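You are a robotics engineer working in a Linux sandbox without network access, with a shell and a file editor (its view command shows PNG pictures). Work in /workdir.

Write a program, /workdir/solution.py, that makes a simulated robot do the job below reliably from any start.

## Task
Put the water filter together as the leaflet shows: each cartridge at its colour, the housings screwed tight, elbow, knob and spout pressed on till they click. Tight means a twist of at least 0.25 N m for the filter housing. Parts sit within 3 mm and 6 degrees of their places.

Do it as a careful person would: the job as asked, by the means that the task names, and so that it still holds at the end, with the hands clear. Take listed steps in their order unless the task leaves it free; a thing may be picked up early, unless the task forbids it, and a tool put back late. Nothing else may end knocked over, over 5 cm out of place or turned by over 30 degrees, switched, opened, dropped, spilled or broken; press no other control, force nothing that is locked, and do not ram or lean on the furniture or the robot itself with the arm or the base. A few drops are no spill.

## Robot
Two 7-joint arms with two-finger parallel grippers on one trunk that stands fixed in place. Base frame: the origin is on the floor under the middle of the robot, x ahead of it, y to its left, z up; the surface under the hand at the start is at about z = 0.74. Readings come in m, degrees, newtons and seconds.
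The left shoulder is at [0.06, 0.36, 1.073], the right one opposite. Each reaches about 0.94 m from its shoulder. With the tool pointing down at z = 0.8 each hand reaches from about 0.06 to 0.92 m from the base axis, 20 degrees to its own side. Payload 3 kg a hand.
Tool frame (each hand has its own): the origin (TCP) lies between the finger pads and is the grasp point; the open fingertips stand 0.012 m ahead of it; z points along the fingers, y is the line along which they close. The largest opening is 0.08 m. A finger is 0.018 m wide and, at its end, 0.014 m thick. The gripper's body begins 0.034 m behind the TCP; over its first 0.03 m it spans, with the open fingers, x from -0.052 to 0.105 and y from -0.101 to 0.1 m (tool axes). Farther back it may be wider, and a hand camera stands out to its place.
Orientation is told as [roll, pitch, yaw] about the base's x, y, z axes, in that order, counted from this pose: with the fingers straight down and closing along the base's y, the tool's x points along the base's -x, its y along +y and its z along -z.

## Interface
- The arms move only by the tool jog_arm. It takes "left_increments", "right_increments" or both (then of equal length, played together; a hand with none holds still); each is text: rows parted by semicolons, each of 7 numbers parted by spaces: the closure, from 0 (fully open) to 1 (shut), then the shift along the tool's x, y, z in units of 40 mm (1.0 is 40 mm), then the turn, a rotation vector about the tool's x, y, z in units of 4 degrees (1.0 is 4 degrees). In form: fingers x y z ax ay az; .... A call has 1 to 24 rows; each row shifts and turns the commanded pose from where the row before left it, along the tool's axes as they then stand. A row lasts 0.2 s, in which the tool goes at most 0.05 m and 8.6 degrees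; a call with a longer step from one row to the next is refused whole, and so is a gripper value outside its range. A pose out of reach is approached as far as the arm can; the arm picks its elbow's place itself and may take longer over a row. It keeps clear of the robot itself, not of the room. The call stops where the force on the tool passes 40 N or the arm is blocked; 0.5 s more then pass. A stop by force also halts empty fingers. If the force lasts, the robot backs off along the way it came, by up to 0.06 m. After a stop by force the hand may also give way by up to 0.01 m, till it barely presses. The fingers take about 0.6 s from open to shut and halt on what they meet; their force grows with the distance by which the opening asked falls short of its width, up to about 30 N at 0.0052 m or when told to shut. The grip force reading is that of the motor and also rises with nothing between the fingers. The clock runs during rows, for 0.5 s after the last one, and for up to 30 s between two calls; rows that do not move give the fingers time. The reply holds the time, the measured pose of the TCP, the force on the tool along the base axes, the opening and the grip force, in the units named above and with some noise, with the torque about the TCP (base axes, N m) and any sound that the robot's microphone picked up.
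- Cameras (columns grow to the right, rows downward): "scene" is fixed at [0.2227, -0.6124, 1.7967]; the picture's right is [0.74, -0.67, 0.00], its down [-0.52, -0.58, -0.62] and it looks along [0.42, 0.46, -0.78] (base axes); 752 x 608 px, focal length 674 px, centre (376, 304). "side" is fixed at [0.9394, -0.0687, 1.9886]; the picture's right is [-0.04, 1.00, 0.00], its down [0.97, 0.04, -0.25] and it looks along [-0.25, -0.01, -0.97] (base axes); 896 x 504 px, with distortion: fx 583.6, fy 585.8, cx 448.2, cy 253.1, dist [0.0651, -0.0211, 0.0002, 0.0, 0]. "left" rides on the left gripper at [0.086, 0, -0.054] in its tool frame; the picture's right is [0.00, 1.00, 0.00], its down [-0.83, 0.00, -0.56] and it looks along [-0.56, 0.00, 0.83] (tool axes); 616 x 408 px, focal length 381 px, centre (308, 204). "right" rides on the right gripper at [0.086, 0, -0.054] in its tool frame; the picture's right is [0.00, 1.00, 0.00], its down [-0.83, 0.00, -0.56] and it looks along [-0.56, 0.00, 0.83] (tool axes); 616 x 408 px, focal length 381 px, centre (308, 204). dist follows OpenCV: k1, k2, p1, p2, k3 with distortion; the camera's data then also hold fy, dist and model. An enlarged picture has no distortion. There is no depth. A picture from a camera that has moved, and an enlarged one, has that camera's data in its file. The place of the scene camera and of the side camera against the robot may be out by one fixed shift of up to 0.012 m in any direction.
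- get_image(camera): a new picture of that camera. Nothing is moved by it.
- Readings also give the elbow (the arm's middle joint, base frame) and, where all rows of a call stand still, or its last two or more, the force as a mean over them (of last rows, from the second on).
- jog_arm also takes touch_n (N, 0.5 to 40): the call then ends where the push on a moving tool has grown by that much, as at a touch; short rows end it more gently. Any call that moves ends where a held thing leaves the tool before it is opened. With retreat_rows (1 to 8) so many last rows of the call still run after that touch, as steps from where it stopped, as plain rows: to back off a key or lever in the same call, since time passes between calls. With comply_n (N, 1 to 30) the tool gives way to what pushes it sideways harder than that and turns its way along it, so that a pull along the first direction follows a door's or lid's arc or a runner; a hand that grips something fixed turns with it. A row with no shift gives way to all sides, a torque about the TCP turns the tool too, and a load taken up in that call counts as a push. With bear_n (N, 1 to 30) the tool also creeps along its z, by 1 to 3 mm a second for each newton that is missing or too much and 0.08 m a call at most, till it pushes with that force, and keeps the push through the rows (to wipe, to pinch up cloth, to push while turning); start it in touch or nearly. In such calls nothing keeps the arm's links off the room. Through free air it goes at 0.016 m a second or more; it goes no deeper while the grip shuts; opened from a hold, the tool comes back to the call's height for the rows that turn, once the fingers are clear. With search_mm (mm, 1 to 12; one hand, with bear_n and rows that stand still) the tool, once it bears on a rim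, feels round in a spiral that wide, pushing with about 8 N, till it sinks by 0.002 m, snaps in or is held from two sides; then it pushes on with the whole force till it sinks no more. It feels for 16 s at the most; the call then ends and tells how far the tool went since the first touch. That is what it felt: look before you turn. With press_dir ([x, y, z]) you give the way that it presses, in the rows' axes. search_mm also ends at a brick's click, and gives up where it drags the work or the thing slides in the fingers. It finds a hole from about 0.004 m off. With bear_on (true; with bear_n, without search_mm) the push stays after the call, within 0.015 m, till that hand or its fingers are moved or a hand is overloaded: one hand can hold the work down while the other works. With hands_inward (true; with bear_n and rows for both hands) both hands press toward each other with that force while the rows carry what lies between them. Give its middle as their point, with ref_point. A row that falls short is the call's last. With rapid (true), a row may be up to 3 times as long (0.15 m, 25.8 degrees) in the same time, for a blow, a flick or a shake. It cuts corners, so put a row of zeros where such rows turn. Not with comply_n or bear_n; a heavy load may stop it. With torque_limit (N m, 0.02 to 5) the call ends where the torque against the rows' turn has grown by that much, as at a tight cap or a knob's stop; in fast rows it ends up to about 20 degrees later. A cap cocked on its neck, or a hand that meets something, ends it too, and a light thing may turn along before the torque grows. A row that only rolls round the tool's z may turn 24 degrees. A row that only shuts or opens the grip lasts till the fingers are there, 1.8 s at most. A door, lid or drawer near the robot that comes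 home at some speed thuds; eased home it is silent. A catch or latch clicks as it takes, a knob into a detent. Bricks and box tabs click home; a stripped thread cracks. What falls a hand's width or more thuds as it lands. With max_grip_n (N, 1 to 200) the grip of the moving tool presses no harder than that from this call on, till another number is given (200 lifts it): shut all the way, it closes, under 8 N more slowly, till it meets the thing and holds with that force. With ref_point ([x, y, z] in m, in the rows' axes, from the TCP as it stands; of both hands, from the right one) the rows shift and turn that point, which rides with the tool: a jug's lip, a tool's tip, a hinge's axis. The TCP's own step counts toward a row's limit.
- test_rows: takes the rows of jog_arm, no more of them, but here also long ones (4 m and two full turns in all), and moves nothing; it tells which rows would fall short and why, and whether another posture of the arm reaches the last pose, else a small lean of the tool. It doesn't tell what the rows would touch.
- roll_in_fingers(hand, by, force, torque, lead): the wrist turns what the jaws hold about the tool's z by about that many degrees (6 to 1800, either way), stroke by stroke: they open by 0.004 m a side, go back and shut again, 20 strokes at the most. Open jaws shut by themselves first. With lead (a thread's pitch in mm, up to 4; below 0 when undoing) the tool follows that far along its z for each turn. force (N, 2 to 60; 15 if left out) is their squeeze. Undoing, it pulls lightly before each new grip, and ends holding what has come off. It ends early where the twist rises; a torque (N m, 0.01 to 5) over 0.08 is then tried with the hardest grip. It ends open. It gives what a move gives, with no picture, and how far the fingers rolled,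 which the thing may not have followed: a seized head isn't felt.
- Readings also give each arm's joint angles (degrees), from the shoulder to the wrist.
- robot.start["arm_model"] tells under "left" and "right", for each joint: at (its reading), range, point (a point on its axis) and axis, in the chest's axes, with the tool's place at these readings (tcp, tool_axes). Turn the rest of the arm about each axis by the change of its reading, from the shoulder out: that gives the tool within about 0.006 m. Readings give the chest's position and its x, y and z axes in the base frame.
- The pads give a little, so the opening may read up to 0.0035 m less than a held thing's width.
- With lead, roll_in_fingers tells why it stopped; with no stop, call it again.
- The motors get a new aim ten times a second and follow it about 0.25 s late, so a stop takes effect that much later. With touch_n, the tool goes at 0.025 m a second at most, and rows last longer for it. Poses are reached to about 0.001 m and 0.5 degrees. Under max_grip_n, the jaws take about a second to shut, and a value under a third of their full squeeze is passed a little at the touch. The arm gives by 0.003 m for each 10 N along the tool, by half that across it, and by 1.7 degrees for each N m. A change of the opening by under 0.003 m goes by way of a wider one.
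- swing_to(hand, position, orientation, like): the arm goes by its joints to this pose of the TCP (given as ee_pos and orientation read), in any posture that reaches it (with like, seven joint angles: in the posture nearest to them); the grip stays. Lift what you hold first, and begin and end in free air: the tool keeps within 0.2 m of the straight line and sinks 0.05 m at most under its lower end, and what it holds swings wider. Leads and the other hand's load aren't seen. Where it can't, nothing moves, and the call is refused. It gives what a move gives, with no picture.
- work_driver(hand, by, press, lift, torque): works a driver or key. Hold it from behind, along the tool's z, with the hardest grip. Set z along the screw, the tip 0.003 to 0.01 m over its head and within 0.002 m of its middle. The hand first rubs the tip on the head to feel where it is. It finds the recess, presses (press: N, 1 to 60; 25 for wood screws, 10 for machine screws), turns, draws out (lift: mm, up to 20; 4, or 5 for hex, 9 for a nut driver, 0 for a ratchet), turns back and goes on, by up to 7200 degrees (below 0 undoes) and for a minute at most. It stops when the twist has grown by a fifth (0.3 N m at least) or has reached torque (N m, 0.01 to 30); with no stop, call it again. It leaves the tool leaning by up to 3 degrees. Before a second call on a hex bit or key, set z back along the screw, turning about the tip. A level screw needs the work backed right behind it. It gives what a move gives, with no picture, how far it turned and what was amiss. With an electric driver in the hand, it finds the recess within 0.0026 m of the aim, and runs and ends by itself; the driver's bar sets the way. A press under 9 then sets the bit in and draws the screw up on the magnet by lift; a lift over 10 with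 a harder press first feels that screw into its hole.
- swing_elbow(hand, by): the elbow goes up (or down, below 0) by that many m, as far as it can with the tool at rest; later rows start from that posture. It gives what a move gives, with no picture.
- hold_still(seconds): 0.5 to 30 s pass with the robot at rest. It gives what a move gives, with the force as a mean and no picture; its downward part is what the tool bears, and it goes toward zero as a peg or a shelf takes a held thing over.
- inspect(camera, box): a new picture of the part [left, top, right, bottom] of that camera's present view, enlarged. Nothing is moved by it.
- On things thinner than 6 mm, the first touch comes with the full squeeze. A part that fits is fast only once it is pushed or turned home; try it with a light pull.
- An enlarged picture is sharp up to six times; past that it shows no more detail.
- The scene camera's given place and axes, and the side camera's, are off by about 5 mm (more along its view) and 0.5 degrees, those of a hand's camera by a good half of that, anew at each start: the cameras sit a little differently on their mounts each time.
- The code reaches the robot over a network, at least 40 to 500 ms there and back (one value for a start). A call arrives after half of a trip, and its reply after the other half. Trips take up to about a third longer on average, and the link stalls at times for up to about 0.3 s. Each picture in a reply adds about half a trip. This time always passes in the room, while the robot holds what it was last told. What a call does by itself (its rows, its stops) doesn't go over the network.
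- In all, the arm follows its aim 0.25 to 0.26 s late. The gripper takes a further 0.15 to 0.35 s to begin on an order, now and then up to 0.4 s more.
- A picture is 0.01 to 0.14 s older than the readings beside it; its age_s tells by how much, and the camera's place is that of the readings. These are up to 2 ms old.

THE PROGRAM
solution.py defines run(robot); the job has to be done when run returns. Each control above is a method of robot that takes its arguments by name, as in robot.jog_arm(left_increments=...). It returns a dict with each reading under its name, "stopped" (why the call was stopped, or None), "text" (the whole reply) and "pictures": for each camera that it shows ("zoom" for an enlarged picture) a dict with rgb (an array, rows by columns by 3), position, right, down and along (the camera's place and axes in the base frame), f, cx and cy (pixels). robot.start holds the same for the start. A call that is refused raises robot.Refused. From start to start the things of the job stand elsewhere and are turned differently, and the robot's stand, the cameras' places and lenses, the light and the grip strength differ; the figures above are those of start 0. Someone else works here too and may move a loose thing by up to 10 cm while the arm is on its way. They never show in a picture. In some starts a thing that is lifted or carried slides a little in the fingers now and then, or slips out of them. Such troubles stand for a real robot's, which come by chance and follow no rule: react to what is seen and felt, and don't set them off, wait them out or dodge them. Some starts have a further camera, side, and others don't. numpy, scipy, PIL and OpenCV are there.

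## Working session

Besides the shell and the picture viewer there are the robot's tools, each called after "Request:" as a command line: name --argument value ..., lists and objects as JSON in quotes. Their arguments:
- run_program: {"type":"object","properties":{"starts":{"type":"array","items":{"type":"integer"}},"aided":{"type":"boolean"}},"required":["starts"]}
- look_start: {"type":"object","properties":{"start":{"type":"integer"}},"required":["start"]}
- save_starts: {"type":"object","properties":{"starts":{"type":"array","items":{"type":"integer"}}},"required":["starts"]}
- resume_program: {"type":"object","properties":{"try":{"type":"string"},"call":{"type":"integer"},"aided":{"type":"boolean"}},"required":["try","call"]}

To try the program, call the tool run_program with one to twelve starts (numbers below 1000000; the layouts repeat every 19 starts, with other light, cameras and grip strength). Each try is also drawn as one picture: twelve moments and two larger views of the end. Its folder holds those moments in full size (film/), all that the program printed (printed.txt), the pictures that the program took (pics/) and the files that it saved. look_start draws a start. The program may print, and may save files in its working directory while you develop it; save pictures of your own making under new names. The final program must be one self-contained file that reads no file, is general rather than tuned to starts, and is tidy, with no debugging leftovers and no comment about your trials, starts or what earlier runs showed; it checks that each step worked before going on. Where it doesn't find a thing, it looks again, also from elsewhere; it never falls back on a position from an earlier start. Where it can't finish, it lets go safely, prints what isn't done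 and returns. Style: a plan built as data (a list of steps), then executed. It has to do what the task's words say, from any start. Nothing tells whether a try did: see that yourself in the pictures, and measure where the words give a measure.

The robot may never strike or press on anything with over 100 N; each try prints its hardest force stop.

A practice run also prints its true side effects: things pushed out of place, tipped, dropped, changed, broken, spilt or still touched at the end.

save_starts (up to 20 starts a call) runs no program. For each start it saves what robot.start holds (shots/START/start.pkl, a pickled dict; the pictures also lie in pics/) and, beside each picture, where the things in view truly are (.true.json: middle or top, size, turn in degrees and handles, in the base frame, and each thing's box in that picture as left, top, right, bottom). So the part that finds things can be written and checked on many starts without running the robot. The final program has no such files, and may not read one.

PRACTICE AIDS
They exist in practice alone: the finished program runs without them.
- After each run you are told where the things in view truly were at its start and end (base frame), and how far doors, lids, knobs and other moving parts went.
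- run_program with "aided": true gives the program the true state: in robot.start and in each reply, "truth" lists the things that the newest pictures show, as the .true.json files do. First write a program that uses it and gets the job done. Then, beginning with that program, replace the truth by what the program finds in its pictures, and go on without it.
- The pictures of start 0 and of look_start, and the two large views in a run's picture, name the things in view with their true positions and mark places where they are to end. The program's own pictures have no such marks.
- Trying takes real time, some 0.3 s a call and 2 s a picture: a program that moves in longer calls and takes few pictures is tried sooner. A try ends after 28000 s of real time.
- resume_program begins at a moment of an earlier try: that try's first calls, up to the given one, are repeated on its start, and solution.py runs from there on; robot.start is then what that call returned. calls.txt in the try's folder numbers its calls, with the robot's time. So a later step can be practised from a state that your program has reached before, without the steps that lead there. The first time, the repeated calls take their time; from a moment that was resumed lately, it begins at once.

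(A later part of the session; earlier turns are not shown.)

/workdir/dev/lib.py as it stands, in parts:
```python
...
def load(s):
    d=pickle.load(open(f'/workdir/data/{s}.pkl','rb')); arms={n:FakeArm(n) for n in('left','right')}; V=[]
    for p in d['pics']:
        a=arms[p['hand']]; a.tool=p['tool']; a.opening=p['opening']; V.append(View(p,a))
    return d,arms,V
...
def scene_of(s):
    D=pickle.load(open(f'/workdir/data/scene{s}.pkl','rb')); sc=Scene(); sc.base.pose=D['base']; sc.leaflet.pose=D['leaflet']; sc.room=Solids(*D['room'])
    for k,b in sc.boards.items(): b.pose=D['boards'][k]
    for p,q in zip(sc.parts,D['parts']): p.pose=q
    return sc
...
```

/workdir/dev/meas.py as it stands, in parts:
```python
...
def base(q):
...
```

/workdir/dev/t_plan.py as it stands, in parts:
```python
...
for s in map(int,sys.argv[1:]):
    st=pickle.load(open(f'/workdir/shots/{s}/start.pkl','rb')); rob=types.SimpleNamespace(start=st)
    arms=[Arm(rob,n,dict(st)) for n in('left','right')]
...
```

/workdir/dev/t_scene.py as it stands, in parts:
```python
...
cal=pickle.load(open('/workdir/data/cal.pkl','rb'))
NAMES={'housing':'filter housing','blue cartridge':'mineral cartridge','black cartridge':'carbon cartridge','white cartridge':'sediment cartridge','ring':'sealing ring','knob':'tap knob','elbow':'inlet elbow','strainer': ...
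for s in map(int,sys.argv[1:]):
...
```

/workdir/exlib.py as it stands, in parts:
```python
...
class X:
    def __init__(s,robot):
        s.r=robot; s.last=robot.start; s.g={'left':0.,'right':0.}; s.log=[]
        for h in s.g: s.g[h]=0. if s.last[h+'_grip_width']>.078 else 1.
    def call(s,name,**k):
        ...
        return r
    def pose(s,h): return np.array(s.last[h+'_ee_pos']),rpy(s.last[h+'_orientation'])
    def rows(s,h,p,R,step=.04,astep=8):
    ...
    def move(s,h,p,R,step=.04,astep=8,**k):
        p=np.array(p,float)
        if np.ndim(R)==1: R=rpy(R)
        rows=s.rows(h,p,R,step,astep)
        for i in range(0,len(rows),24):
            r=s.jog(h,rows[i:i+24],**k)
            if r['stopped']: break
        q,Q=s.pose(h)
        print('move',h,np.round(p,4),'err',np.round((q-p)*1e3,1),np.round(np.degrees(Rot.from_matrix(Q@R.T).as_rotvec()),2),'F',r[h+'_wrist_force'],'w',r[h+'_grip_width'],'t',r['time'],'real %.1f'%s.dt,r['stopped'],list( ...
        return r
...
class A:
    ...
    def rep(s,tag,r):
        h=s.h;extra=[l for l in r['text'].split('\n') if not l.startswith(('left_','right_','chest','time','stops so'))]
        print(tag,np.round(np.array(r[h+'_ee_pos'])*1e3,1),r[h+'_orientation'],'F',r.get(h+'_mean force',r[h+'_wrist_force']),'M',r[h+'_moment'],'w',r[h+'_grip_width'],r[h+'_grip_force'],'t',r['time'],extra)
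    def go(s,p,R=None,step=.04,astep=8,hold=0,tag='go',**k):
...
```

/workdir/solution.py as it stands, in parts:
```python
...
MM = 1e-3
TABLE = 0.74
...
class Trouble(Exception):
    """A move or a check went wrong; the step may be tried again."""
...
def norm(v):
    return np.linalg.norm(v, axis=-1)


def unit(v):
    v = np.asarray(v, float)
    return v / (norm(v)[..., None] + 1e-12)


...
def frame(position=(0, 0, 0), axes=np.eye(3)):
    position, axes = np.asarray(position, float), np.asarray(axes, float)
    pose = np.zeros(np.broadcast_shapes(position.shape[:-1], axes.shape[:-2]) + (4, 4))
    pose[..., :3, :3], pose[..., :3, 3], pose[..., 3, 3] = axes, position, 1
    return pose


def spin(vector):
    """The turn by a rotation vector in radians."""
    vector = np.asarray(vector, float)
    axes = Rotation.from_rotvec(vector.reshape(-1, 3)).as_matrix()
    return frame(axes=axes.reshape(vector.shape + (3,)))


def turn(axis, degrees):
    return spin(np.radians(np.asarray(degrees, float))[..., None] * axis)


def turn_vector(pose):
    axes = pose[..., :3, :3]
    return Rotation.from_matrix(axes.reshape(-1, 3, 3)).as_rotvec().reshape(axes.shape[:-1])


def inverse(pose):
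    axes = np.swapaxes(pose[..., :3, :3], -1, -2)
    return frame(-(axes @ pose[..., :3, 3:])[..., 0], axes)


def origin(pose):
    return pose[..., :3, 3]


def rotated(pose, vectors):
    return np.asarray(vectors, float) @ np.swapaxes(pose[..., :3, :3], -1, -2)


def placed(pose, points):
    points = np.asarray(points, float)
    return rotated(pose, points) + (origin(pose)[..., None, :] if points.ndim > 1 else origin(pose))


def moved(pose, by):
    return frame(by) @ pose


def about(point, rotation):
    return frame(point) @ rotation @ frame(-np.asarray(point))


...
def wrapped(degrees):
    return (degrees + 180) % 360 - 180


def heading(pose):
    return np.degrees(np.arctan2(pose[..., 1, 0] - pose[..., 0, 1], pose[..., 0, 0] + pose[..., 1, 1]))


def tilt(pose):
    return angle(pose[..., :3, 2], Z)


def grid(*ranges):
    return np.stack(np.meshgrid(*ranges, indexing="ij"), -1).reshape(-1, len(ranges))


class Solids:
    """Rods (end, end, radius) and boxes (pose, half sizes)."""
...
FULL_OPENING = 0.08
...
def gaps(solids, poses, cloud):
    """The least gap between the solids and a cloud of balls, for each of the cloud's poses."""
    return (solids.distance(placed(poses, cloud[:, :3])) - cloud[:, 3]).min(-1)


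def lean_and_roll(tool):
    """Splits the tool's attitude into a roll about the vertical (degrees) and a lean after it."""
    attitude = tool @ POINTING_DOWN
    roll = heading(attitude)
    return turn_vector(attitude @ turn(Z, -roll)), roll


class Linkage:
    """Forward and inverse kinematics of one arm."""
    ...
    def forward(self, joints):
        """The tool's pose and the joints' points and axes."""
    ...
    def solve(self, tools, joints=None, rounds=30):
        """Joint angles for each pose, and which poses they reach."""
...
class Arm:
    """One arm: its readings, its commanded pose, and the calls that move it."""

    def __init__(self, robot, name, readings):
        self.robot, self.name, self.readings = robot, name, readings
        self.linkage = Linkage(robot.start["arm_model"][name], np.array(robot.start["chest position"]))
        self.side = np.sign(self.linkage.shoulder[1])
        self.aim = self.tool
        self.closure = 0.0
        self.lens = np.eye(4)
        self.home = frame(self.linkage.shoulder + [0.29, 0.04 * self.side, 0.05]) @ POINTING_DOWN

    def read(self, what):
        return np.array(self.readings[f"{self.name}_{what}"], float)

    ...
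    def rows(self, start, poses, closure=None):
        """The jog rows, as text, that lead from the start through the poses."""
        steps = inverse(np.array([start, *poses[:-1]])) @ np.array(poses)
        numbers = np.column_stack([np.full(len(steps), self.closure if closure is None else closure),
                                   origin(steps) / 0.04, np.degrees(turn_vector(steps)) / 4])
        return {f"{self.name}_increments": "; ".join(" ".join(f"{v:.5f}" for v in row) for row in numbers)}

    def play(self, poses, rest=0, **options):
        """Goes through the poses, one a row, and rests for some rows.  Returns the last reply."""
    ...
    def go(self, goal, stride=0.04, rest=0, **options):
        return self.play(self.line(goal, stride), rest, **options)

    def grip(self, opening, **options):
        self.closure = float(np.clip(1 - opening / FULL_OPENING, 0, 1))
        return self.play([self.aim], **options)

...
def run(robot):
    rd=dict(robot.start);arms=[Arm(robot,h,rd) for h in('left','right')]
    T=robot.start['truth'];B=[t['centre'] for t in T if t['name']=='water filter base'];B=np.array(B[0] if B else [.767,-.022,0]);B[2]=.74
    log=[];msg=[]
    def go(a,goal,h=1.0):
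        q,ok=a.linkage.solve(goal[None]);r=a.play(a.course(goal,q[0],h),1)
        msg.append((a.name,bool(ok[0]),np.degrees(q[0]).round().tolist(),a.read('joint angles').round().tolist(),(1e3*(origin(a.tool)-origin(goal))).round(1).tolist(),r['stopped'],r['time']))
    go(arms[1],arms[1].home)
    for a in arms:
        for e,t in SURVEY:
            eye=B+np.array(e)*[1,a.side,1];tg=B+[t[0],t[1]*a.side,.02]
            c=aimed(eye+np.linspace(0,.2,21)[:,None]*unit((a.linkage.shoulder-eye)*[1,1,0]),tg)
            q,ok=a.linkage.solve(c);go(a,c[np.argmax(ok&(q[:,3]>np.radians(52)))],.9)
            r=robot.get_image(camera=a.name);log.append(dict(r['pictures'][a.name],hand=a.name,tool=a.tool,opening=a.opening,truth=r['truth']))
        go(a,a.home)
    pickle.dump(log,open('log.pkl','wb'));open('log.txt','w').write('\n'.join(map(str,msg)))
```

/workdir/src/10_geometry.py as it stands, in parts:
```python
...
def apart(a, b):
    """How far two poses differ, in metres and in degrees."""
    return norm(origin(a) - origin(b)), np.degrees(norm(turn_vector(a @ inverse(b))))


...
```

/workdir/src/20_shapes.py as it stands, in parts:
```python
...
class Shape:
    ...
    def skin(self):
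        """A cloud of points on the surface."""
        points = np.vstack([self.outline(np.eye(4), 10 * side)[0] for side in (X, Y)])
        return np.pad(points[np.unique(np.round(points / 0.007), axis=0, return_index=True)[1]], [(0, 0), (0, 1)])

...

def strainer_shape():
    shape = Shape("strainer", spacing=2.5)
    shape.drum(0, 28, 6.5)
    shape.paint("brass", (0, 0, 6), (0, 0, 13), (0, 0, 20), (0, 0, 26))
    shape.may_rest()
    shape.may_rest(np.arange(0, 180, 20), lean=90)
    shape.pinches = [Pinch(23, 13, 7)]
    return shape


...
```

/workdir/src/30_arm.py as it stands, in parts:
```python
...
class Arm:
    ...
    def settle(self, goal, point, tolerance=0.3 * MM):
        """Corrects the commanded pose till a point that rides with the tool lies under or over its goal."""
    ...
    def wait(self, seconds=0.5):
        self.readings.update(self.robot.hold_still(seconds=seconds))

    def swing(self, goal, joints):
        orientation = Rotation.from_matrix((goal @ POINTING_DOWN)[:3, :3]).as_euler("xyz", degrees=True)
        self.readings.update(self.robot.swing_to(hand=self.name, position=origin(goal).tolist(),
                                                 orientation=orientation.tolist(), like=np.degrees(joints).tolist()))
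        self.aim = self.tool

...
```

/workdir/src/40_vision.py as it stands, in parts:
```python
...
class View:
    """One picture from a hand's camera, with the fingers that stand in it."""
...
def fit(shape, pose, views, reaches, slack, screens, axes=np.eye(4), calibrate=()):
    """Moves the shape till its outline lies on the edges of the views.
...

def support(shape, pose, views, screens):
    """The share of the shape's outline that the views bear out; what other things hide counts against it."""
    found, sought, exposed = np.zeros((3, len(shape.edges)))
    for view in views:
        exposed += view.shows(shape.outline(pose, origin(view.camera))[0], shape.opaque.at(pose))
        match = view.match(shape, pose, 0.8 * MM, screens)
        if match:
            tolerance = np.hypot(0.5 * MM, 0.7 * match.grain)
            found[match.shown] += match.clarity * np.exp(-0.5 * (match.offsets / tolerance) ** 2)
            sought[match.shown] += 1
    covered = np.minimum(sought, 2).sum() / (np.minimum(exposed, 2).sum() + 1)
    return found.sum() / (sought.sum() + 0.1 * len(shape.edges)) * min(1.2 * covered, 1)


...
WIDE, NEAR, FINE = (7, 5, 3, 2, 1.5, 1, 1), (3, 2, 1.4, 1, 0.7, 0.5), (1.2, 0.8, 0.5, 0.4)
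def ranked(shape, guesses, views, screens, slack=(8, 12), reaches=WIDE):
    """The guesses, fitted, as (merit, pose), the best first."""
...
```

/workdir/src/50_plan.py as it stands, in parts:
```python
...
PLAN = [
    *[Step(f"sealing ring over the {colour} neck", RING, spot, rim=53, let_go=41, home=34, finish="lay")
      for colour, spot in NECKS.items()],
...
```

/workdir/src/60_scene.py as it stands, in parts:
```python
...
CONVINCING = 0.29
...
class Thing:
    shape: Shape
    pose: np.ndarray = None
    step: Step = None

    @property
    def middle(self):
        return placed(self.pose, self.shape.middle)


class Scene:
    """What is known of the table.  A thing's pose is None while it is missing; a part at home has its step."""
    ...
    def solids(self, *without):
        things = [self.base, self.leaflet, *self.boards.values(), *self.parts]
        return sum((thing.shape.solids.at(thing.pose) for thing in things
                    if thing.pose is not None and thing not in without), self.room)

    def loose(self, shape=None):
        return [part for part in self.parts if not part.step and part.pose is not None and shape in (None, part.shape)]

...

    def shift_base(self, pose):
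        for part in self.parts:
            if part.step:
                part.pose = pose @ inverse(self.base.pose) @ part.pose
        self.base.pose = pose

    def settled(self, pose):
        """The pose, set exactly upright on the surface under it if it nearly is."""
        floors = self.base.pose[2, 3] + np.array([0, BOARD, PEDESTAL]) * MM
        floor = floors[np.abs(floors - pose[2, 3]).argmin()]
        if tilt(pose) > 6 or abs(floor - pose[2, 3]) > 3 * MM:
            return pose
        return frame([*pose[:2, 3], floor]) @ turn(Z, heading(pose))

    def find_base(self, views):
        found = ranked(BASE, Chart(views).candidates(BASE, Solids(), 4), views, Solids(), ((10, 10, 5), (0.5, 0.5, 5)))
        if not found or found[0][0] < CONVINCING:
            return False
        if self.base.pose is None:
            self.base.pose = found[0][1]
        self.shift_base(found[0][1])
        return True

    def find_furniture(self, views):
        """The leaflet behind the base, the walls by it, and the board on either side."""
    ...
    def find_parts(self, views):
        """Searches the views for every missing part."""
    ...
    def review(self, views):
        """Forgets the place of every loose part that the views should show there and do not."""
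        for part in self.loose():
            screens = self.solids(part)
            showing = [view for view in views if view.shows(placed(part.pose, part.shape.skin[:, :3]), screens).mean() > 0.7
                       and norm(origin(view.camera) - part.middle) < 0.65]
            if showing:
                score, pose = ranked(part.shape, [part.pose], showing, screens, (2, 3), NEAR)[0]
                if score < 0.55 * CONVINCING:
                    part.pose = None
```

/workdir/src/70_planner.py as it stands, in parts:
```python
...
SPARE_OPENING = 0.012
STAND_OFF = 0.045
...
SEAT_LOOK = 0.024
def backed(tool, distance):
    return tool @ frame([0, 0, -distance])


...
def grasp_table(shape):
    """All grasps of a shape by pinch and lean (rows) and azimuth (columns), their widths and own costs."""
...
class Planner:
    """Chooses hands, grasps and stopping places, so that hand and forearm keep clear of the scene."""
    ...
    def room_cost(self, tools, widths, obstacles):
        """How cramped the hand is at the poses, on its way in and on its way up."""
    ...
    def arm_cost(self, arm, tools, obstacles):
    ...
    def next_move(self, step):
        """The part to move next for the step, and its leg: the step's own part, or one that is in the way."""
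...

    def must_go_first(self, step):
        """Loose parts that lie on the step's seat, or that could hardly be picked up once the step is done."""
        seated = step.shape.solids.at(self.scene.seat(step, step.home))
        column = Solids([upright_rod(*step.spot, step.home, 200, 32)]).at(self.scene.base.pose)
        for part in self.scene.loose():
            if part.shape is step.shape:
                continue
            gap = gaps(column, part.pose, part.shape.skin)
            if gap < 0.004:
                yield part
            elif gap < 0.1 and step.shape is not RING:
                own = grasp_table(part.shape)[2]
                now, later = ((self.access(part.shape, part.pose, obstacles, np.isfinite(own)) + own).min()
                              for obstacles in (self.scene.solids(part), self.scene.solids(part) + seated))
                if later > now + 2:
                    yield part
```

```bash
cd /workdir; cat > src/80_worker.py <<'E'


# ------------------------------------------------------------------------------ moving and looking

CRUISING = 0.14
CLEARANCE = 0.02
GENTLE = 0.012

# Where the left hand's camera stands and what it looks at, from the base; the right hand mirrors them.
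OVERVIEWS = [((-0.30, 0.10, 0.45), (-0.02, 0.10)), ((-0.20, 0.25, 0.45), (0.05, 0.0))]
CLOSE_UPS = [((-0.22, 0.0, 0.18), (0, 0)), ((-0.11, 0.16, 0.25), (0, 0)), ((-0.08, 0.03, 0.30), (0, 0))]
SURVEYS = [[((-0.10, 0.12, 0.45), (0.02, 0.40)), ((-0.10, 0.33, 0.44), (0.10, 0.36)),
            ((-0.07, 0.44, 0.42), (0.06, 0.15)), ((-0.42, 0.32, 0.44), (-0.18, 0.33))],
           [((-0.05, 0.05, 0.36), (0.08, 0.05)), ((-0.02, 0.22, 0.36), (0.14, 0.25)), ((-0.02, 0.45, 0.36), (0.14, 0.45)),
            ((-0.25, 0.48, 0.36), (-0.10, 0.48)), ((-0.25, 0.25, 0.36), (-0.10, 0.25)), ((-0.33, 0.08, 0.36), (-0.22, 0.05))]]


class Worker:
    """The robot's two arms and what they know: carries hands about and takes pictures."""

    def __init__(self, robot):
        self.robot, readings = robot, dict(robot.start)
        self.arms = [Arm(robot, name, readings) for name in ("left", "right")]
        self.scene = Scene()
        self.planner = Planner(self.scene, self.arms)

    def check(self, arm, stopped, what):
        """Raises Trouble if the load is gone or the move was stopped."""
        if arm.load:
            arm.load.pose = arm.tool @ arm.hold
            if arm.opening < 0.004:
                raise Trouble(f"the {arm.load.shape.name} slipped out")
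        if stopped:
            raise Trouble(f"{what}: {stopped}")

    def hover(self, arm, goal):
        """Brings the hand over the goal, on a course that is clear of everything known."""
        for other in self.arms:
            if other is not arm and apart(other.tool, other.home)[0] > 0.1 and goal is not arm.home:
                self.park(other)
        joints, reached = arm.linkage.solve(goal[None])
        if not reached[0]:
            raise Trouble("out of reach")
        cloud, obstacles, courses = arm.cloud(), self.scene.solids(arm.load), []
        hanging = min((rotated(pose, cloud[:, :3])[:, 2] - cloud[:, 3]).min() for pose in (arm.aim, goal))
        for height in TABLE + CRUISING - hanging + np.arange(0, 0.2, 0.03):
            course = arm.course(goal, joints[0], height)
            postures, reached = arm.linkage.solve(course, np.linspace(arm.joints, joints[0], len(course)))
            course[~reached] = arm.linkage.forward(postures[~reached])[0]
            clear = gaps(obstacles, course, cloud)
            courses.append((min(clear.min(), CLEARANCE), -height, course, postures))
            if clear.min() >= min(CLEARANCE, 0.8 * clear[0], 0.8 * clear[-1]):
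                break
        _, _, course, postures = max(courses, key=lambda option: option[:2])
        stopped = arm.go(course[0]) if apart(arm.aim, course[0])[0] > 0.005 else None
        stopped = stopped or arm.go(course[1:], rest=1)
        if stopped == "fell short":
            arm.swing(course[-1], postures[-1])
            stopped = None
        self.check(arm, stopped, "crossing")
        sunk = arm.linkage.forward(postures[-1])[1][3, 2] - arm.read("elbow")[2]
        if sunk > 0.025:
            arm.readings.update(self.robot.swing_elbow(hand=arm.name, by=float(sunk)))

    def sink(self, arm, goal):
        self.check(arm, arm.go(goal, GENTLE, rest=2), "coming down")

    def park(self, arm):
        self.hover(arm, arm.home)
        self.check(arm, arm.go(arm.home), "parking")

    def look(self, arm, points=None):
        """A view from the hand, enlarged round the points if any are given."""
        if points is None:
            return View(self.robot.get_image(camera=arm.name)["pictures"][arm.name], arm)
        lens = self.robot.start["pictures"][arm.name]
        size = np.array(lens["rgb"].shape[1::-1])
        local = placed(inverse(arm.tool @ arm.mount @ arm.lens), points)
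        pixels = np.clip(local[:, :2] / np.maximum(local[:, 2:], 0.01) * lens["f"] + [lens["cx"], lens["cy"]], 0, size)
        half = size / 2 * np.clip(((np.ptp(pixels, axis=0) + 40) / size).max(), 1 / 4, 1)
        middle = np.clip((pixels.min(0) + pixels.max(0)) / 2, half, size - half)
        box = np.round([*(middle - half), *(middle + half)]).tolist()
        return View(self.robot.inspect(camera=arm.name, box=box)["pictures"]["zoom"], arm)

    def view_from(self, arm, eye, target):
        """A view of the target from the eye, or from as near to it as the hand can safely get."""
        shifts = np.linspace(0, 0.2, 21)[:, None] * unit((arm.linkage.shoulder - eye) * [1, 1, 0])
        eyes = eye + np.vstack([shifts, shifts + 0.05 * Z, shifts + 0.1 * Z])
        along = unit(target - eyes)
        right = unit(np.cross(Z, along))
        tools = frame(eyes, np.stack([right, np.cross(along, right), along], -1)) @ inverse(arm.mount)
        obstacles = self.scene.solids(arm.load)
        usable = (self.planner.arm_cost(arm, tools, obstacles)[0] < 1.5) & (gaps(obstacles, tools, arm.cloud()) > 0.04)
        if not usable.any():
            return []
        self.hover(arm, tools[usable.argmax()])
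        if apart(arm.aim, tools[usable.argmax()])[0] > 0.003:
            self.sink(arm, tools[usable.argmax()])
        return [self.look(arm)]

    def views_from(self, arm, centre, stations):
        mirror = np.array([1, arm.side, 1])
        return [view for eye, target in stations
                for view in self.view_from(arm, centre + mirror * eye, centre + mirror * [*target, 0.02])]

    def find_base(self, arms):
        """Looks over the table in front of the robot till the base is seen."""
        ahead, views = np.array([0.72, 0, TABLE]), []
        for station in OVERVIEWS:
            for arm in arms:
                views += self.views_from(arm, ahead, [station])
                if views and self.scene.find_base(views):
                    return views
        raise Trouble("the base is not to be seen")

    def get_ready(self):
        """Finds the base, fits both cameras' mounts to it, and finds all else."""
        scene = self.scene
        for arm in self.arms:
            arm.grip(FULL_OPENING)
            self.park(arm)
        self.arms[0].wait(1)
        for arm in self.arms:
            arm.mount = inverse(arm.tool) @ self.look(arm).mount
        self.find_base(self.arms)
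        close, wide = [], []
        for arm in self.arms:
            views = self.views_from(arm, origin(scene.base.pose), OVERVIEWS[:1] + CLOSE_UPS)
            close += views
            wide += [views[0], views[-1], *self.views_from(arm, origin(scene.base.pose), SURVEYS[0])]
        scene.base.pose = fit(BASE, scene.base.pose, close, (8, 6, 5, 4) + NEAR + FINE[-2:], (10, (0.3, 0.3, 5)), Solids(),
                              calibrate=self.arms)
        scene.find_furniture(wide)
        scene.find_parts(wide)

    def search(self, shape):
        """Looks for a missing part of the shape: round where it was last seen, then all over the table."""
        scene = self.scene
        missing = [part for part in scene.parts if part.shape is shape and part.pose is None]
        for part in missing:
            if part.last_seen is not None and part.pose is None:
                spot = np.append(part.last_seen[:2], TABLE)
                arm = max(self.arms, key=lambda arm: arm.side * spot[1])
                views = self.views_from(arm, spot, [((-0.14, 0.1, 0.34), (0, 0)), ((-0.14, -0.1, 0.34), (0, 0))])
                scene.take_stock(views)
        for stations in SURVEYS:
            if not scene.loose(shape):
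                scene.take_stock([view for arm in self.arms for view in
                                  self.views_from(arm, origin(scene.base.pose), OVERVIEWS[:1] + CLOSE_UPS[-1:] + stations)])
        if not scene.loose(shape):
            raise Trouble(f"no {shape.name} is to be seen")
E
cat > src/85_fitter.py <<'E'


# -------------------------------------------------------------------------------------- the skills

TIGHT = 0.36
PITCH = 3 * MM


class Fitter(Worker):
    """Picks parts up, puts them on their seats and finishes them there."""

    def watch(self, arm, part, views, slack=(4, 5)):
        """Takes a close view of a part that rests, and refits it.  Raises Trouble if it is not there."""
        scene = self.scene
        views = views + [self.look(arm, placed(part.pose, part.shape.skin[:, :3]))]
        score, pose = ranked(part.shape, [part.pose], views, scene.solids(part), slack, WIDE[1:] + FINE)[0]
        if score < 0.7 * CONVINCING:
            scene.lose(part)
            raise Trouble(f"the {part.shape.name} is not where it was")
        part.pose = scene.steadied(part, pose, views)

    def pick(self, part, leg):
        arm, part.pose = leg.arm, leg.start
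        arm.closure = 0
        self.hover(arm, backed(part.pose @ leg.grasp, STAND_OFF))
        views = [self.look(arm)]
        self.scene.review(views)
        if part.pose is None:
            raise Trouble(f"the {part.shape.name} is not where it was")
        self.sink(arm, backed(part.pose @ leg.grasp, STAND_OFF))
        self.watch(arm, part, views)
        shift, swivel = apart(part.pose @ leg.grasp, leg.start @ leg.grasp)
        if shift > 0.008 or swivel > 12:
            raise Trouble(f"the {part.shape.name} lies otherwise than planned")
        tool = part.pose @ leg.grasp
        arm.closure = 1 - min((leg.width + SPARE_OPENING) / FULL_OPENING, 1)
        arm.go(backed(tool, STAND_OFF - 0.005), rest=2)
        touched = arm.go(tool, rest=1, touch_n=8)
        if apart(arm.tool, tool)[0] > 0.003:
            self.planner.failed.append((arm, tool))
            raise Trouble(f"reaching for the {part.shape.name}: {touched}")
        arm.grip(0, max_grip_n=200)
        if abs(arm.opening - leg.width) > 0.004:
            self.planner.failed.append((arm, tool))
            raise Trouble(f"the fingers closed to {arm.opening:.3f} m on the {part.shape.name}")
        arm.load, arm.hold, part.step = part, centred(inverse(arm.tool) @ part.pose, leg.grasp), None
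        self.check(arm, arm.go(moved(arm.aim, 0.03 * Z), GENTLE), "lifting")

    def see_load(self, arm, view):
        """Refits the load's pose in the fingers; if it has slid, the fit is let off its leash."""
        part, screens = arm.load, self.scene.solids(arm.load)
        expected = view.tool @ arm.hold
        firm = fit(part.shape, expected, [view], NEAR[2:] + FINE, ((0.6, 0.3, 0.6), (0.4, 1.0, 1.0)), screens, view.tool)
        options = [(1.15 * support(part.shape, firm, [view], screens), firm)]
        if options[0][0] < 0.6:
            for slide, swivel in grid([0, 0.004, 0.01], [0, -8, 8, -20, 20]):
                guess = view.tool @ frame([0, 0, slide]) @ turn(Y, swivel) @ arm.hold
                pose = fit(part.shape, guess, [view], WIDE[1:] + FINE, ((5, 0.4, 5), (1, 10, 2)), screens, view.tool)
                options.append((support(part.shape, pose, [view], screens), pose))
        arm.hold = inverse(view.tool) @ max(options, key=lambda option: option[0])[1]
        part.pose = arm.tool @ arm.hold

    def see_base(self, view, slack):
        scene = self.scene
        screens = scene.solids(scene.base)
        pose = fit(BASE, scene.base.pose, [view], WIDE[1:] + FINE if slack > 2 else NEAR[1:] + FINE,
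                   ((slack, slack, 0.15), (0.05, 0.05, 0.5 * slack)), screens)
        if support(BASE, pose, [view], screens, whole=False) < 0.3:
            return False
        scene.shift_base(pose)
        return True

    def presented(self, arm, seat, step):
        """The tool's pose that puts the load on the seat; a round part keeps the turn that it has."""
        if step is None or step.facing is None:
            seat = seat @ turn(Z, heading(inverse(seat) @ arm.tool @ arm.hold))
        return seat @ inverse(arm.hold)

    def put_on_seat(self, arm, step, facing):
        scene, part = self.scene, arm.load
        self.hover(arm, scene.seat(step, step.rim + SEAT_LOOK / MM, facing) @ inverse(arm.hold))
        view = self.look(arm)
        self.see_load(arm, view)
        if not self.see_base(view, 5):
            self.find_base([arm])
            self.hover(arm, scene.seat(step, step.rim + SEAT_LOOK / MM, facing) @ inverse(arm.hold))
        goal = self.presented(arm, scene.seat(step, step.rim + SEAT_LOOK / MM, facing), step)
        arm.go(moved(goal, max(arm.aim[2, 3] - goal[2, 3], 0) * Z), rest=1)
        self.sink(arm, goal)
        mouth = placed(scene.seat(step, step.rim), grid(*[[-0.03, 0.03]] * 2, [0]) * 0.8)
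        view = self.look(arm, np.vstack([mouth, placed(arm.tool @ arm.hold, part.shape.skin[part.shape.skin[:, 2] < 0.05, :3])]))
        self.see_load(arm, view)
        self.see_base(view, 1.5)
        goal = self.presented(arm, scene.seat(step, step.rim + 3, facing), step)
        self.sink(arm, goal)
        arm.settle(goal, origin(arm.hold))
        bottom = step.home if facing == step.facing or step.facing is None else step.rim - 8
        self.check(arm, None, "")
        arm.go(moved(arm.aim, (bottom - 1 - step.rim - 3) * MM * Z), touch_n=5)
        self.check(arm, None, "")
        if scene.height(part) > step.rim - 2.5:
            arm.play([arm.aim] * 2, bear_n=8, search_mm=4, press_dir=rotated(inverse(arm.aim), -Z).tolist())
            self.check(arm, None, "")
        if scene.height(part) > step.rim - 2.5:
            raise Trouble(f"the {part.shape.name} does not go onto its seat")

    def put_on_table(self, arm, pose):
        self.hover(arm, moved(pose, 0.02 * Z) @ inverse(arm.hold))
        view = self.look(arm)
        self.see_load(arm, view)
        self.sink(arm, moved(pose, 0.012 * Z) @ inverse(arm.hold))
        arm.go(moved(arm.aim, -0.018 * Z), touch_n=3)
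        self.check(arm, None, "")

    def let_go(self, arm):
        """Opens the fingers and draws them back till the camera has the part in view."""
        part, arm.load = arm.load, None
        arm.grip(arm.opening + SPARE_OPENING)
        stopped = arm.go(backed(arm.aim, STAND_OFF), GENTLE)
        arm.closure = 0
        self.check(arm, stopped or arm.play([arm.aim], rest=2), "letting go")
        return part

    def carry(self, part, leg):
        """One leg: pick the part up, put it down, and see where it has come to rest."""
        arm, step = leg.arm, leg.site.step
        self.pick(part, leg)
        if step:
            self.put_on_seat(arm, step, wrapped(leg.facing))
        else:
            self.put_on_table(arm, leg.site.pose @ turn(Z, leg.facing))
        if step and leg.site.final and step.finish == "click":
            self.click(arm, step)
        self.let_go(arm)
        self.watch(arm, part, [])
        if step and leg.site.final:
            shift, lean, height = self.scene.misfit(part, step)
            if shift < 2.5 and lean < 5 and height < step.let_go + 2:
                part.step = step

    def click(self, arm, step):
        for force in 10, 20, 30:
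            arm.go(moved(arm.aim, -0.02 * Z), touch_n=force)
            arm.wait()
        arm.go(moved(arm.aim, 0.006 * Z), touch_n=4)
        arm.wait()

    def screw(self, part, step):
        scene = self.scene
        arm, grasps = self.planner.longest_stroke(part)
        arm.closure = 1 - (0.0554 + SPARE_OPENING) / FULL_OPENING
        part.pose = scene.seat(step, scene.height(part))
        self.hover(arm, backed(part.pose @ grasps[0], STAND_OFF))
        self.sink(arm, backed(part.pose @ grasps[0], STAND_OFF))
        arm.go(part.pose @ grasps[0], rest=1, touch_n=8)
        sweep, axis = 10 * (len(grasps) - 1), part.pose[:3, 2]

        def turned(degrees, pace, **options):
            count = int(np.ceil(abs(degrees) / pace))
            angles = np.linspace(0, degrees, count + 1)[1:]
            poses = moved(about(origin(part.pose), turn(axis, -angles)) @ arm.aim,
                          -np.maximum(angles, 0)[:, None] / 360 * PITCH * axis)
            return arm.play(poses, **options)

        for stroke in range(int(1500 / sweep) + 2):
            arm.settle(about(origin(part.pose), turn(axis, heading(arm.tool @ inverse(part.pose @ grasps[0])))) @ part.pose @ grasps[0], np.zeros(3))
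            arm.grip(0, max_grip_n=5)
            begin = arm.aim
            stopped = turned(sweep, 20, rapid=True, torque_limit=0.12)
            done = -heading(arm.aim @ inverse(begin)) % 360
            part.pose = moved(part.pose, -done / 360 * PITCH * axis)
            if stopped:
                arm.grip(0, max_grip_n=200)
                for _ in range(3):
                    turned(4, 1)
                    arm.wait()
                    if abs(arm.read("moment") @ axis) > TIGHT:
                        break
                arm.grip(0.0554 + SPARE_OPENING)
                break
            arm.grip(0.0554 + SPARE_OPENING)
            turned(-done, 24, rapid=True)
        self.let_go(arm)
        self.watch(arm, part, [])
        return True

    def lay(self, part, step):
        return True

    def do(self, step):
        scene = self.scene
        for _ in range(8):
            try:
                part = scene.seated(step)
                if not part:
                    if not scene.loose(step.shape):
                        self.search(step.shape)
                    self.carry(*self.planner.next_move(step))
                elif step.finish != "screw" or self.screw(part, step):
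                    return True
            except (Trouble, self.robot.Refused) as trouble:
                print(f"{step.name}: {trouble}")
                self.recover()
        return False

    def recover(self):
        for arm in self.arms:
            if arm.load:
                part = arm.load
                if arm.opening < 0.004:
                    self.scene.lose(part)
                arm.load = None
            if arm.closure:
                arm.grip(arm.opening + SPARE_OPENING)
                arm.go(backed(arm.aim, STAND_OFF), GENTLE)


def centred(hold, grasp):
    """The part's pose in the tool's frame once the closing pads have squared it up between them."""
    planned = inverse(grasp)
    error = hold @ grasp
    swivel = turn_vector(error)[1]
    return frame(origin(error) * [1, 0, 1]) @ spin(swivel * Y) @ planned


def run(robot):
    fitter = Fitter(robot)
    fitter.get_ready()
    for number, step in enumerate(PLAN):
        if not fitter.do(step):
            print("Not done:", "; ".join(step.name for step in PLAN[number:]))
            break
    for arm in fitter.arms:
        fitter.park(arm)
E
python - <<'E'
p='/workdir/src/60_scene.py'; s=open(p).read()
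s=s.replace('''    step: Step = None

''','''    step: Step = None
    last_seen: np.ndarray = None

''')
s=s.replace('''    def shift_base(self''','''    def seated(self, step):
        return next((part for part in self.parts if part.step is step), None)

    def height(self, part):
        """The height of the part's underside over the table, in millimetres."""
        return (inverse(self.base.pose) @ part.pose)[2, 3] / MM

    def misfit(self, part, step):
        """How far the part is from the axis of the step's seat (mm), how far it leans, and its height."""
        offset = inverse(self.seat(step, 0)) @ part.pose
        return norm(offset[:2, 3]) / MM, tilt(offset), offset[2, 3] / MM

    def lose(self, part):
        part.last_seen, part.pose, part.step = part.middle, None, None

    def shift_base(self''')
s=s.replace('''    def find_base(self''','''    def steadied(self, part, pose, views):
        """The pose, refitted as standing on the surface under it if it nearly does."""
        upright = self.settled(pose)
        if upright is pose:
            return pose
        return fit(part.shape, upright, views, NEAR[1:] + FINE, ((2, 2, 0.1), (0.1, 0.1, 5)), self.solids(part))

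    def find_base(self''')
s=s.replace('''                    part.pose = None
''','''                    self.lose(part)

    def take_stock(self, views):
        self.review(views)
        if views:
            self.find_parts(views)
''')
open(p,'w').write(s)
p='/workdir/src/40_vision.py'; s=open(p).read()
s=s.replace('''def support(shape, pose, views, screens):
    """The share of the shape's outline that the views bear out; what other things hide counts against it."""''','''def support(shape, pose, views, screens, whole=True):
    """The share of the shape's outline that the views bear out; if whole, what is hidden counts against it."""''')
s=s.replace('''    covered = np''','''    if not whole:
        return found.sum() / (sought.sum() + 3)
    covered = np''')
open(p,'w').write(s)
p='/workdir/src/70_planner.py'; s=open(p).read()
s=s.replace('''    def must_go_first(''','''    def longest_stroke(self, part):
        """The arm, and its grasps on a seated housing's cap in clockwise order, for the longest turn in one go."""
        grasps, widths, own = grasp_table(part.shape)
        pose, obstacles, strokes = frame(origin(part.pose)), self.scene.solids(part), []
        for row in np.flatnonzero(np.abs(LEANS) <= 30):
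            tools = pose @ grasps[row, ::-1]
            room = self.room_cost(tools, np.full(len(tools), widths[row]), obstacles)
            for arm in self.arms:
                cost, joints = self.arm_cost(arm, tools, obstacles)
                usable = room + cost < 2.5
                linked = usable & np.roll(usable, -1) & (np.abs(np.roll(joints, -1, 0) - joints).max(1) < np.radians(25))
                for first in np.flatnonzero(linked & ~np.roll(linked, 1)):
                    run = (first + np.arange(np.roll(linked, -first).argmin() + 1)) % len(tools)
                    strokes.append((len(run) * (1 - abs(LEANS[row]) / 60) - (room + cost)[run].mean(), arm, grasps[row, ::-1][run]))
        if not strokes:
            raise Trouble("no hand can turn it")
        return max(strokes, key=lambda stroke: stroke[0])[1:]

    def must_go_first(''')
open(p,'w').write(s)
E
cat > dev/harness.py <<'E'

# ================= DEV HARNESS =================
import time as _t, pickle as _pk, traceback as _tb, os as _os, builtins as _bi
_f=open('log.txt','a')
def print(*a):
    _bi.print(*a,file=_f,flush=True)
    if a and not str(a[0]).startswith((' ','#')): _bi.print(*a)
np.set_printoptions(precision=1,suppress=True,linewidth=200)
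NAMES={'housing':'filter housing','blue cartridge':'mineral cartridge','black cartridge':'carbon cartridge','white cartridge':'sediment cartridge','ring':'sealing ring','knob':'tap knob','elbow':'inlet elbow','strainer':'thimble strainer','spout':'swivel spout','base':'water filter base'}
class Proxy:
    def __init__(s,r): s.r=r; s.start=r.start; s.Refused=r.Refused; s.n=0; s.truth=r.start.get('truth'); s.tape=[]; s.t0=_t.time(); s.npic=0
    def __getattr__(s,name):
        f=getattr(s.r,name)
        def call(**k):
            s.n+=1
            try: r=f(**k)
            except s.r.Refused as e:
                print('  ',s.n,name,'REFUSED',e,k); s.tape.append((name,k,e.args)); s.n-=REFUSED_FREE; raise
            if r.get('truth') is not None: s.truth=r['truth']
            s.tape.append((name,k,r))
            h=k.get('hand') or k.get('camera') or ('left' if 'left_increments' in k else 'right' if 'right_increments' in k else s.h); s.h=h
            if name in('get_image','inspect'): s.npic+=1; print('  ',s.n,name,h,k.get('box',''),'pic',s.npic); return r
            rows=k.get(h+'_increments'); o={a:b for a,b in k.items() if 'increments' not in a and a!='hand'}
            extra=[l for l in r['text'].split('\n') if not l.startswith(('left_','right_','chest','time','stops so','left joints','right joints','truth'))]
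            print('  ',s.n,f"t{r['time']:.0f}",name[:5],h[0],(rows.count(';')+1,rows[:4]) if rows else '',o or '',np.array(r[h+'_ee_pos'])*1e3,r[h+'_orientation'],'F',r.get(h+'_mean force',r[h+'_wrist_force']),'M',r[h+'_moment'],'w',r[h+'_grip_width'],[e[:150] for e in extra] or '')
            return r
        return call
REFUSED_FREE=1
def _err(P,th):
    if not P.truth or th.pose is None: return ''
    T=[t for t in P.truth if t['name']==NAMES[th.shape.name]]
    if not T: return 'notruth'
    t=min(T,key=lambda t:norm(th.middle-t['centre'])); return f"err {(th.middle-t['centre'])*1e3} tilt {tilt(th.pose):.1f}/{t.get('tilt')} hd {heading(th.pose):.0f}/{t.get('yaw')}"
def _wrap(cls,name,after=None,before=None):
    f=getattr(cls,name)
    def g(self,*a,**k):
        if before: before(self,*a,**k)
        r=f(self,*a,**k)
        if after: after(self,r,*a,**k)
        return r
    setattr(cls,name,g)
def _sup(self,th,views,**k): return f"sup {support(th.shape,th.pose,views,self.scene.solids(th),**k):.2f}"
_wrap(Fitter,'watch',lambda s,r,arm,part,*a,**k:print('# watch',part.shape.name,origin(part.pose)*1e3,_err(s.robot,part)))
def _b(s,arm,view): s._h=arm.hold
def _a(s,r,arm,view):
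    p=view.tool@arm.hold; q=view.tool@s._h
    print('# load',arm.load.shape.name,'dtool',(origin(arm.hold)-origin(s._h))*1e3,np.degrees(turn_vector(arm.hold@inverse(s._h))),f'sup {support(arm.load.shape,p,[view],s.scene.solids(arm.load)):.2f}',_err(s.robot,arm.load))
_wrap(Fitter,'see_load',_a,_b)
def _b(s,*a): s._p=s.scene.base.pose
_wrap(Fitter,'see_base',lambda s,r,view,*a:print('# base',r,(origin(s.scene.base.pose)-origin(s._p))*1e3,f'{heading(s.scene.base.pose):.2f}',_sup(s,s.scene.base,[view],whole=False),_err(s.robot,s.scene.base)),_b)
def _leg(s,part,leg):
    G,W,O=grasp_table(part.shape); r,c=np.argwhere(np.abs(G-leg.grasp).max((2,3))<1e-9)[0]
    pk=leg.start@leg.grasp; pt=leg.site.pose@turn(Z,leg.facing)@leg.grasp
    print(f"# LEG {part.shape.name} {part.middle*1e3} tilt {tilt(part.pose):.0f} -> {'home' if leg.site.final and leg.site.step else 'seat' if leg.site.step else origin(leg.site.pose)*1e3} {leg.arm.name} p{r//len(LEANS)} a{LEANS[r%len(LEANS)]} t{180-tilt(pk):.0f} r{lean_and_roll(pk)[1]:.0f}/{lean_and_roll(pt)[1]:.0f} c{leg.cost:.1f}")
_wrap(Fitter,'carry',lambda s,r,part,leg:print('# carried',part.shape.name,leg.site.step and np.array(s.scene.misfit(part,leg.site.step)),bool(part.step)),_leg)
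_wrap(Fitter,'get_ready',lambda s,r:[print('# found',p.shape.name,None if p.pose is None else p.middle*1e3) for p in s.scene.parts]+[print('# lens',origin(a.lens)*1e3,np.degrees(turn_vector(a.lens)),origin(a.mount)*1e3) for a in s.arms])
def _state(s):
    sc=s.scene; ix=lambda st:None if st is None else PLAN.index(st)
    return dict(base=sc.base.pose,leaflet=sc.leaflet.pose,boards={k:b.pose for k,b in sc.boards.items()},parts=[(p.pose,ix(p.step),p.last_seen) for p in sc.parts],room=(sc.room.rods,sc.room.boxes),beyond=(sc.beyond.rods,sc.beyond.boxes),
                arms=[dict(aim=a.aim,closure=a.closure,mount=a.mount,lens=a.lens) for a in s.arms],readings={k:v for k,v in s.arms[0].readings.items() if k!='pictures'},n=s.robot.n)
def _ck(s,step):
    i=PLAN.index(step); print(f'# STEP {i} {step.name} at call {s.robot.n} real {_t.time()-s.robot.t0:.0f}s cpu {_t.process_time():.0f}s')
    if 'start0' not in dir(s): s.start0=1; _pk.dump({k:v for k,v in s.robot.start.items()},open('start.pkl','wb'))
    _pk.dump(_state(s),open(f'state{i}.pkl','wb'))
_wrap(Fitter,'do',None,_ck)
_run=run
def run(robot):
    P=Proxy(robot)
    if RESUME:
        D=_pk.load(open(f'/workdir/runs/{RESUME[0]}/state{RESUME[1]}.pkl','rb')); S=_pk.load(open(f'/workdir/runs/{RESUME[0]}/start.pkl','rb'))
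        P.start=dict(S,**D['readings']); P.n=D['n']
        def ready(s):
            sc=s.scene; sc.base.pose=D['base']; sc.leaflet.pose=D['leaflet']; sc.room=Solids(*D['room']); sc.beyond=Solids(*D['beyond'])
            for k,b in sc.boards.items(): b.pose=D['boards'][k]
            for p,(q,i,l) in zip(sc.parts,D['parts']): p.pose,p.step,p.last_seen=q,None if i is None else PLAN[i],l
            for a,d in zip(s.arms,D['arms']): a.__dict__.update(d); a.linkage=Linkage(S['arm_model'][a.name],np.array(S['chest position']))
        Fitter.get_ready=ready
    do=Fitter.do
    Fitter.do=lambda s,step: True if (RESUME and PLAN.index(step)<RESUME[1]) or (STEPS and PLAN.index(step) not in STEPS) else do(s,step)
    try: _run(P)
    except Exception: print('CRASH',_tb.format_exc())
    print(f'# END real {_t.time()-P.t0:.0f}s cpu {_t.process_time():.0f}s pics {P.npic}')
    _pk.dump((P.start,P.tape),open('tape.pkl','wb'))
E
cat > build.sh <<'E'
#!/bin/bash
# build.sh [RESUME] [STEPS]
cd /workdir; cat src/*.py > solution.py
if [ "$1" != final ]; then echo "RESUME=${1:-None}; STEPS=${2:-None}" >> solution.py; cat dev/harness.py >> solution.py; fi
python -c "import ast;ast.parse(open('/workdir/solution.py').read())"
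E
chmod +x build.sh; ./build.sh; cd dev; python - <<'E'
from lib import *
for s in (0,6,11,2):
    st=pickle.load(open(f'/workdir/shots/{s}/start.pkl','rb')); rob=types.SimpleNamespace(start=st)
    arms=[Arm(rob,n,dict(st)) for n in('left','right')]
    sc=scene_of(s); pl=Planner(sc,arms)
    for k in (6,7,8):
        p=sc.parts[k-6]; p.pose=sc.seat(PLAN[k],48); p.step=PLAN[k]
        t=time.time(); a,g=pl.longest_stroke(p); print(s,k,a.name,len(g),round(180-tilt(g[0])),lean_and_roll(g[[0,-1]])[1].round(),round(time.time()-t,2))
E
df -h /workdir | tail -1
```

```text
0 6 left 32 0 [ 90. 140.] 0.31
0 7 right 14 10 [ 90. -40.] 0.27
0 8 right 32 0 [-140.  -90.] 0.28
6 6 left 34 0 [100. 130.] 0.27
6 7 right 33 0 [-130.  -90.] 0.27
6 8 right 36 0 [-120. -110.] 0.28
11 6 left 34 0 [100. 130.] 0.25
11 7 right 33 0 [-130.  -90.] 0.26
11 8 right 36 0 [-120. -110.] 0.26
2 6 left 36 0 [120. 130.] 0.28
2 7 left 36 0 [110. 120.] 0.37
2 8 left 36 0 [100. 110.] 0.36
/dev/vda        252G  2.6G   79G   4% /
```

Request:
run_program --starts '[6,2]' --aided true

```text
start 6: the program ran to its end; ended at 10 s after 9 calls; force stops 0; side effects: none; picture: runs/011_start6/film.png
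truly, at the start (base frame, m): sealing ring middle [0.616, 0.22, 0.76], turned 92.0 degrees; sediment cartridge middle [0.807, 0.386, 0.795], turned 85.0 degrees; sealing ring middle [0.711, 0.223, 0.76], turned 92.0 degrees; carbon cartridge middle [0.579, 0.376, 0.795], turned -91.0 degrees; sealing ring middle [0.806, 0.226, 0.76], turned 92.0 degrees; mineral cartridge middle [0.68, 0.366, 0.795], turned 167.0 degrees; thimble strainer middle [0.601, -0.46, 0.762], turned 24.0 degrees; filter housing middle [0.647, -0.372, 0.802], turned -99.0 degrees; filter housing middle [0.738, -0.535, 0.767], turned -168.0 degrees; filter housing middle [0.831, -0.428, 0.802], turned -166.0 degrees; inlet elbow middle [0.656, -0.256, 0.77], turned -158.0 degrees; tap knob middle [0.71, -0.237, 0.76], turned -79.0 degrees; swivel spout middle [0.854, -0.275, 0.758], turned -8.0 degrees; cartridge board middle [0.709, 0.278, 0.75], turned -88.0 degrees; water filter base middle [0.717, -0.022, 0.768], turned -90.0 degrees; housing board middle [0.711, -0.327, 0.754], turned -82.0 degrees
truly, at the end (base frame, m): sealing ring middle [0.616, 0.22, 0.76], turned 92.0 degrees; sediment cartridge middle [0.807, 0.386, 0.795], turned 85.0 degrees; sealing ring middle [0.711, 0.223, 0.76], turned 92.0 degrees; carbon cartridge middle [0.579, 0.376, 0.795], turned -91.0 degrees; sealing ring middle [0.806, 0.226, 0.76], turned 92.0 degrees; mineral cartridge middle [0.68, 0.366, 0.795], turned 167.0 degrees; thimble strainer middle [0.601, -0.46, 0.762], turned 24.0 degrees; filter housing middle [0.647, -0.372, 0.802], turned -99.0 degrees; filter housing middle [0.738, -0.535, 0.767], turned -168.0 degrees; filter housing middle [0.831, -0.428, 0.802], turned -166.0 degrees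; inlet elbow middle [0.656, -0.256, 0.77], turned -158.0 degrees; tap knob middle [0.71, -0.237, 0.76], turned -79.0 degrees; swivel spout middle [0.854, -0.275, 0.758], turned -8.0 degrees
CRASH Traceback (most recent call last):
  File "solution.py", line 1827, in run
    try: _run(P)
         ~~~~^^^
  File "solution.py", line 1740, in run
    fitter.get_ready()
    ~~~~~~~~~~~~~~~~^^
  File "solution.py", line 1785, in g
    r=f(self,*a,**k)
  File "solution.py", line 1486, in get_ready
    self.find_base(self.arms)
    ~~~~~~~~~~~~~~^^^^^^^^^^^
  File "solution.py", line 1475, in find_base
    raise Trouble("the base is not to be seen")
<run_path>.Trouble: the base is not to be seen

start 2: the program ran to its end; ended at 11 s after 9 calls; force stops 0; side effects: none; picture: runs/011_start2/film.png
truly, at the start (base frame, m): sealing ring middle [0.574, 0.375, 0.76], turned 91.0 degrees; sediment cartridge middle [0.688, 0.541, 0.795], turned 106.0 degrees; sealing ring middle [0.669, 0.377, 0.76], turned 91.0 degrees; carbon cartridge middle [0.468, 0.393, 0.787], turned -70.0 degrees; sealing ring middle [0.764, 0.378, 0.76], turned 91.0 degrees; mineral cartridge middle [0.636, 0.436, 0.795], turned -173.0 degrees; thimble strainer middle [0.784, -0.161, 0.762], turned 140.0 degrees; filter housing middle [0.529, -0.238, 0.802], turned 10.0 degrees; filter housing middle [0.63, -0.368, 0.794], turned -82.0 degrees; filter housing middle [0.788, -0.269, 0.802], turned 33.0 degrees; inlet elbow middle [0.634, -0.104, 0.77], turned -91.0 degrees; tap knob middle [0.671, -0.184, 0.76], turned 39.0 degrees; swivel spout middle [0.825, -0.124, 0.753], turned -123.0 degrees; housing board middle [0.673, -0.167, 0.754], turned -91.0 degrees; water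 filter base middle [0.667, 0.128, 0.768], turned -90.0 degrees; cartridge board middle [0.669, 0.432, 0.75], turned -89.0 degrees
truly, at the end (base frame, m): sealing ring middle [0.574, 0.375, 0.76], turned 91.0 degrees; sediment cartridge middle [0.688, 0.541, 0.795], turned 106.0 degrees; sealing ring middle [0.669, 0.377, 0.76], turned 91.0 degrees; carbon cartridge middle [0.468, 0.393, 0.787], turned -70.0 degrees; sealing ring middle [0.764, 0.378, 0.76], turned 91.0 degrees; mineral cartridge middle [0.636, 0.436, 0.795], turned -173.0 degrees; thimble strainer middle [0.784, -0.161, 0.762], turned 140.0 degrees; filter housing middle [0.529, -0.238, 0.802], turned 10.0 degrees; filter housing middle [0.63, -0.368, 0.794], turned -82.0 degrees; filter housing middle [0.788, -0.269, 0.802], turned 33.0 degrees; inlet elbow middle [0.634, -0.104, 0.77], turned -91.0 degrees; tap knob middle [0.671, -0.184, 0.76], turned 39.0 degrees; swivel spout middle [0.825, -0.124, 0.753], turned -123.0 degrees; lemon curd jar middle [0.442, -0.622, 0.775], turned -90.0 degrees
CRASH Traceback (most recent call last):
  File "solution.py", line 1827, in run
    try: _run(P)
         ~~~~^^^
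  File "solution.py", line 1740, in run
    fitter.get_ready()
    ~~~~~~~~~~~~~~~~^^
  File "solution.py", line 1785, in g
    r=f(self,*a,**k)
  File "solution.py", line 1486, in get_ready
    self.find_base(self.arms)
    ~~~~~~~~~~~~~~^^^^^^^^^^^
  File "solution.py", line 1475, in find_base
    raise Trouble("the base is not to be seen")
<run_path>.Trouble: the base is not to be seen
```

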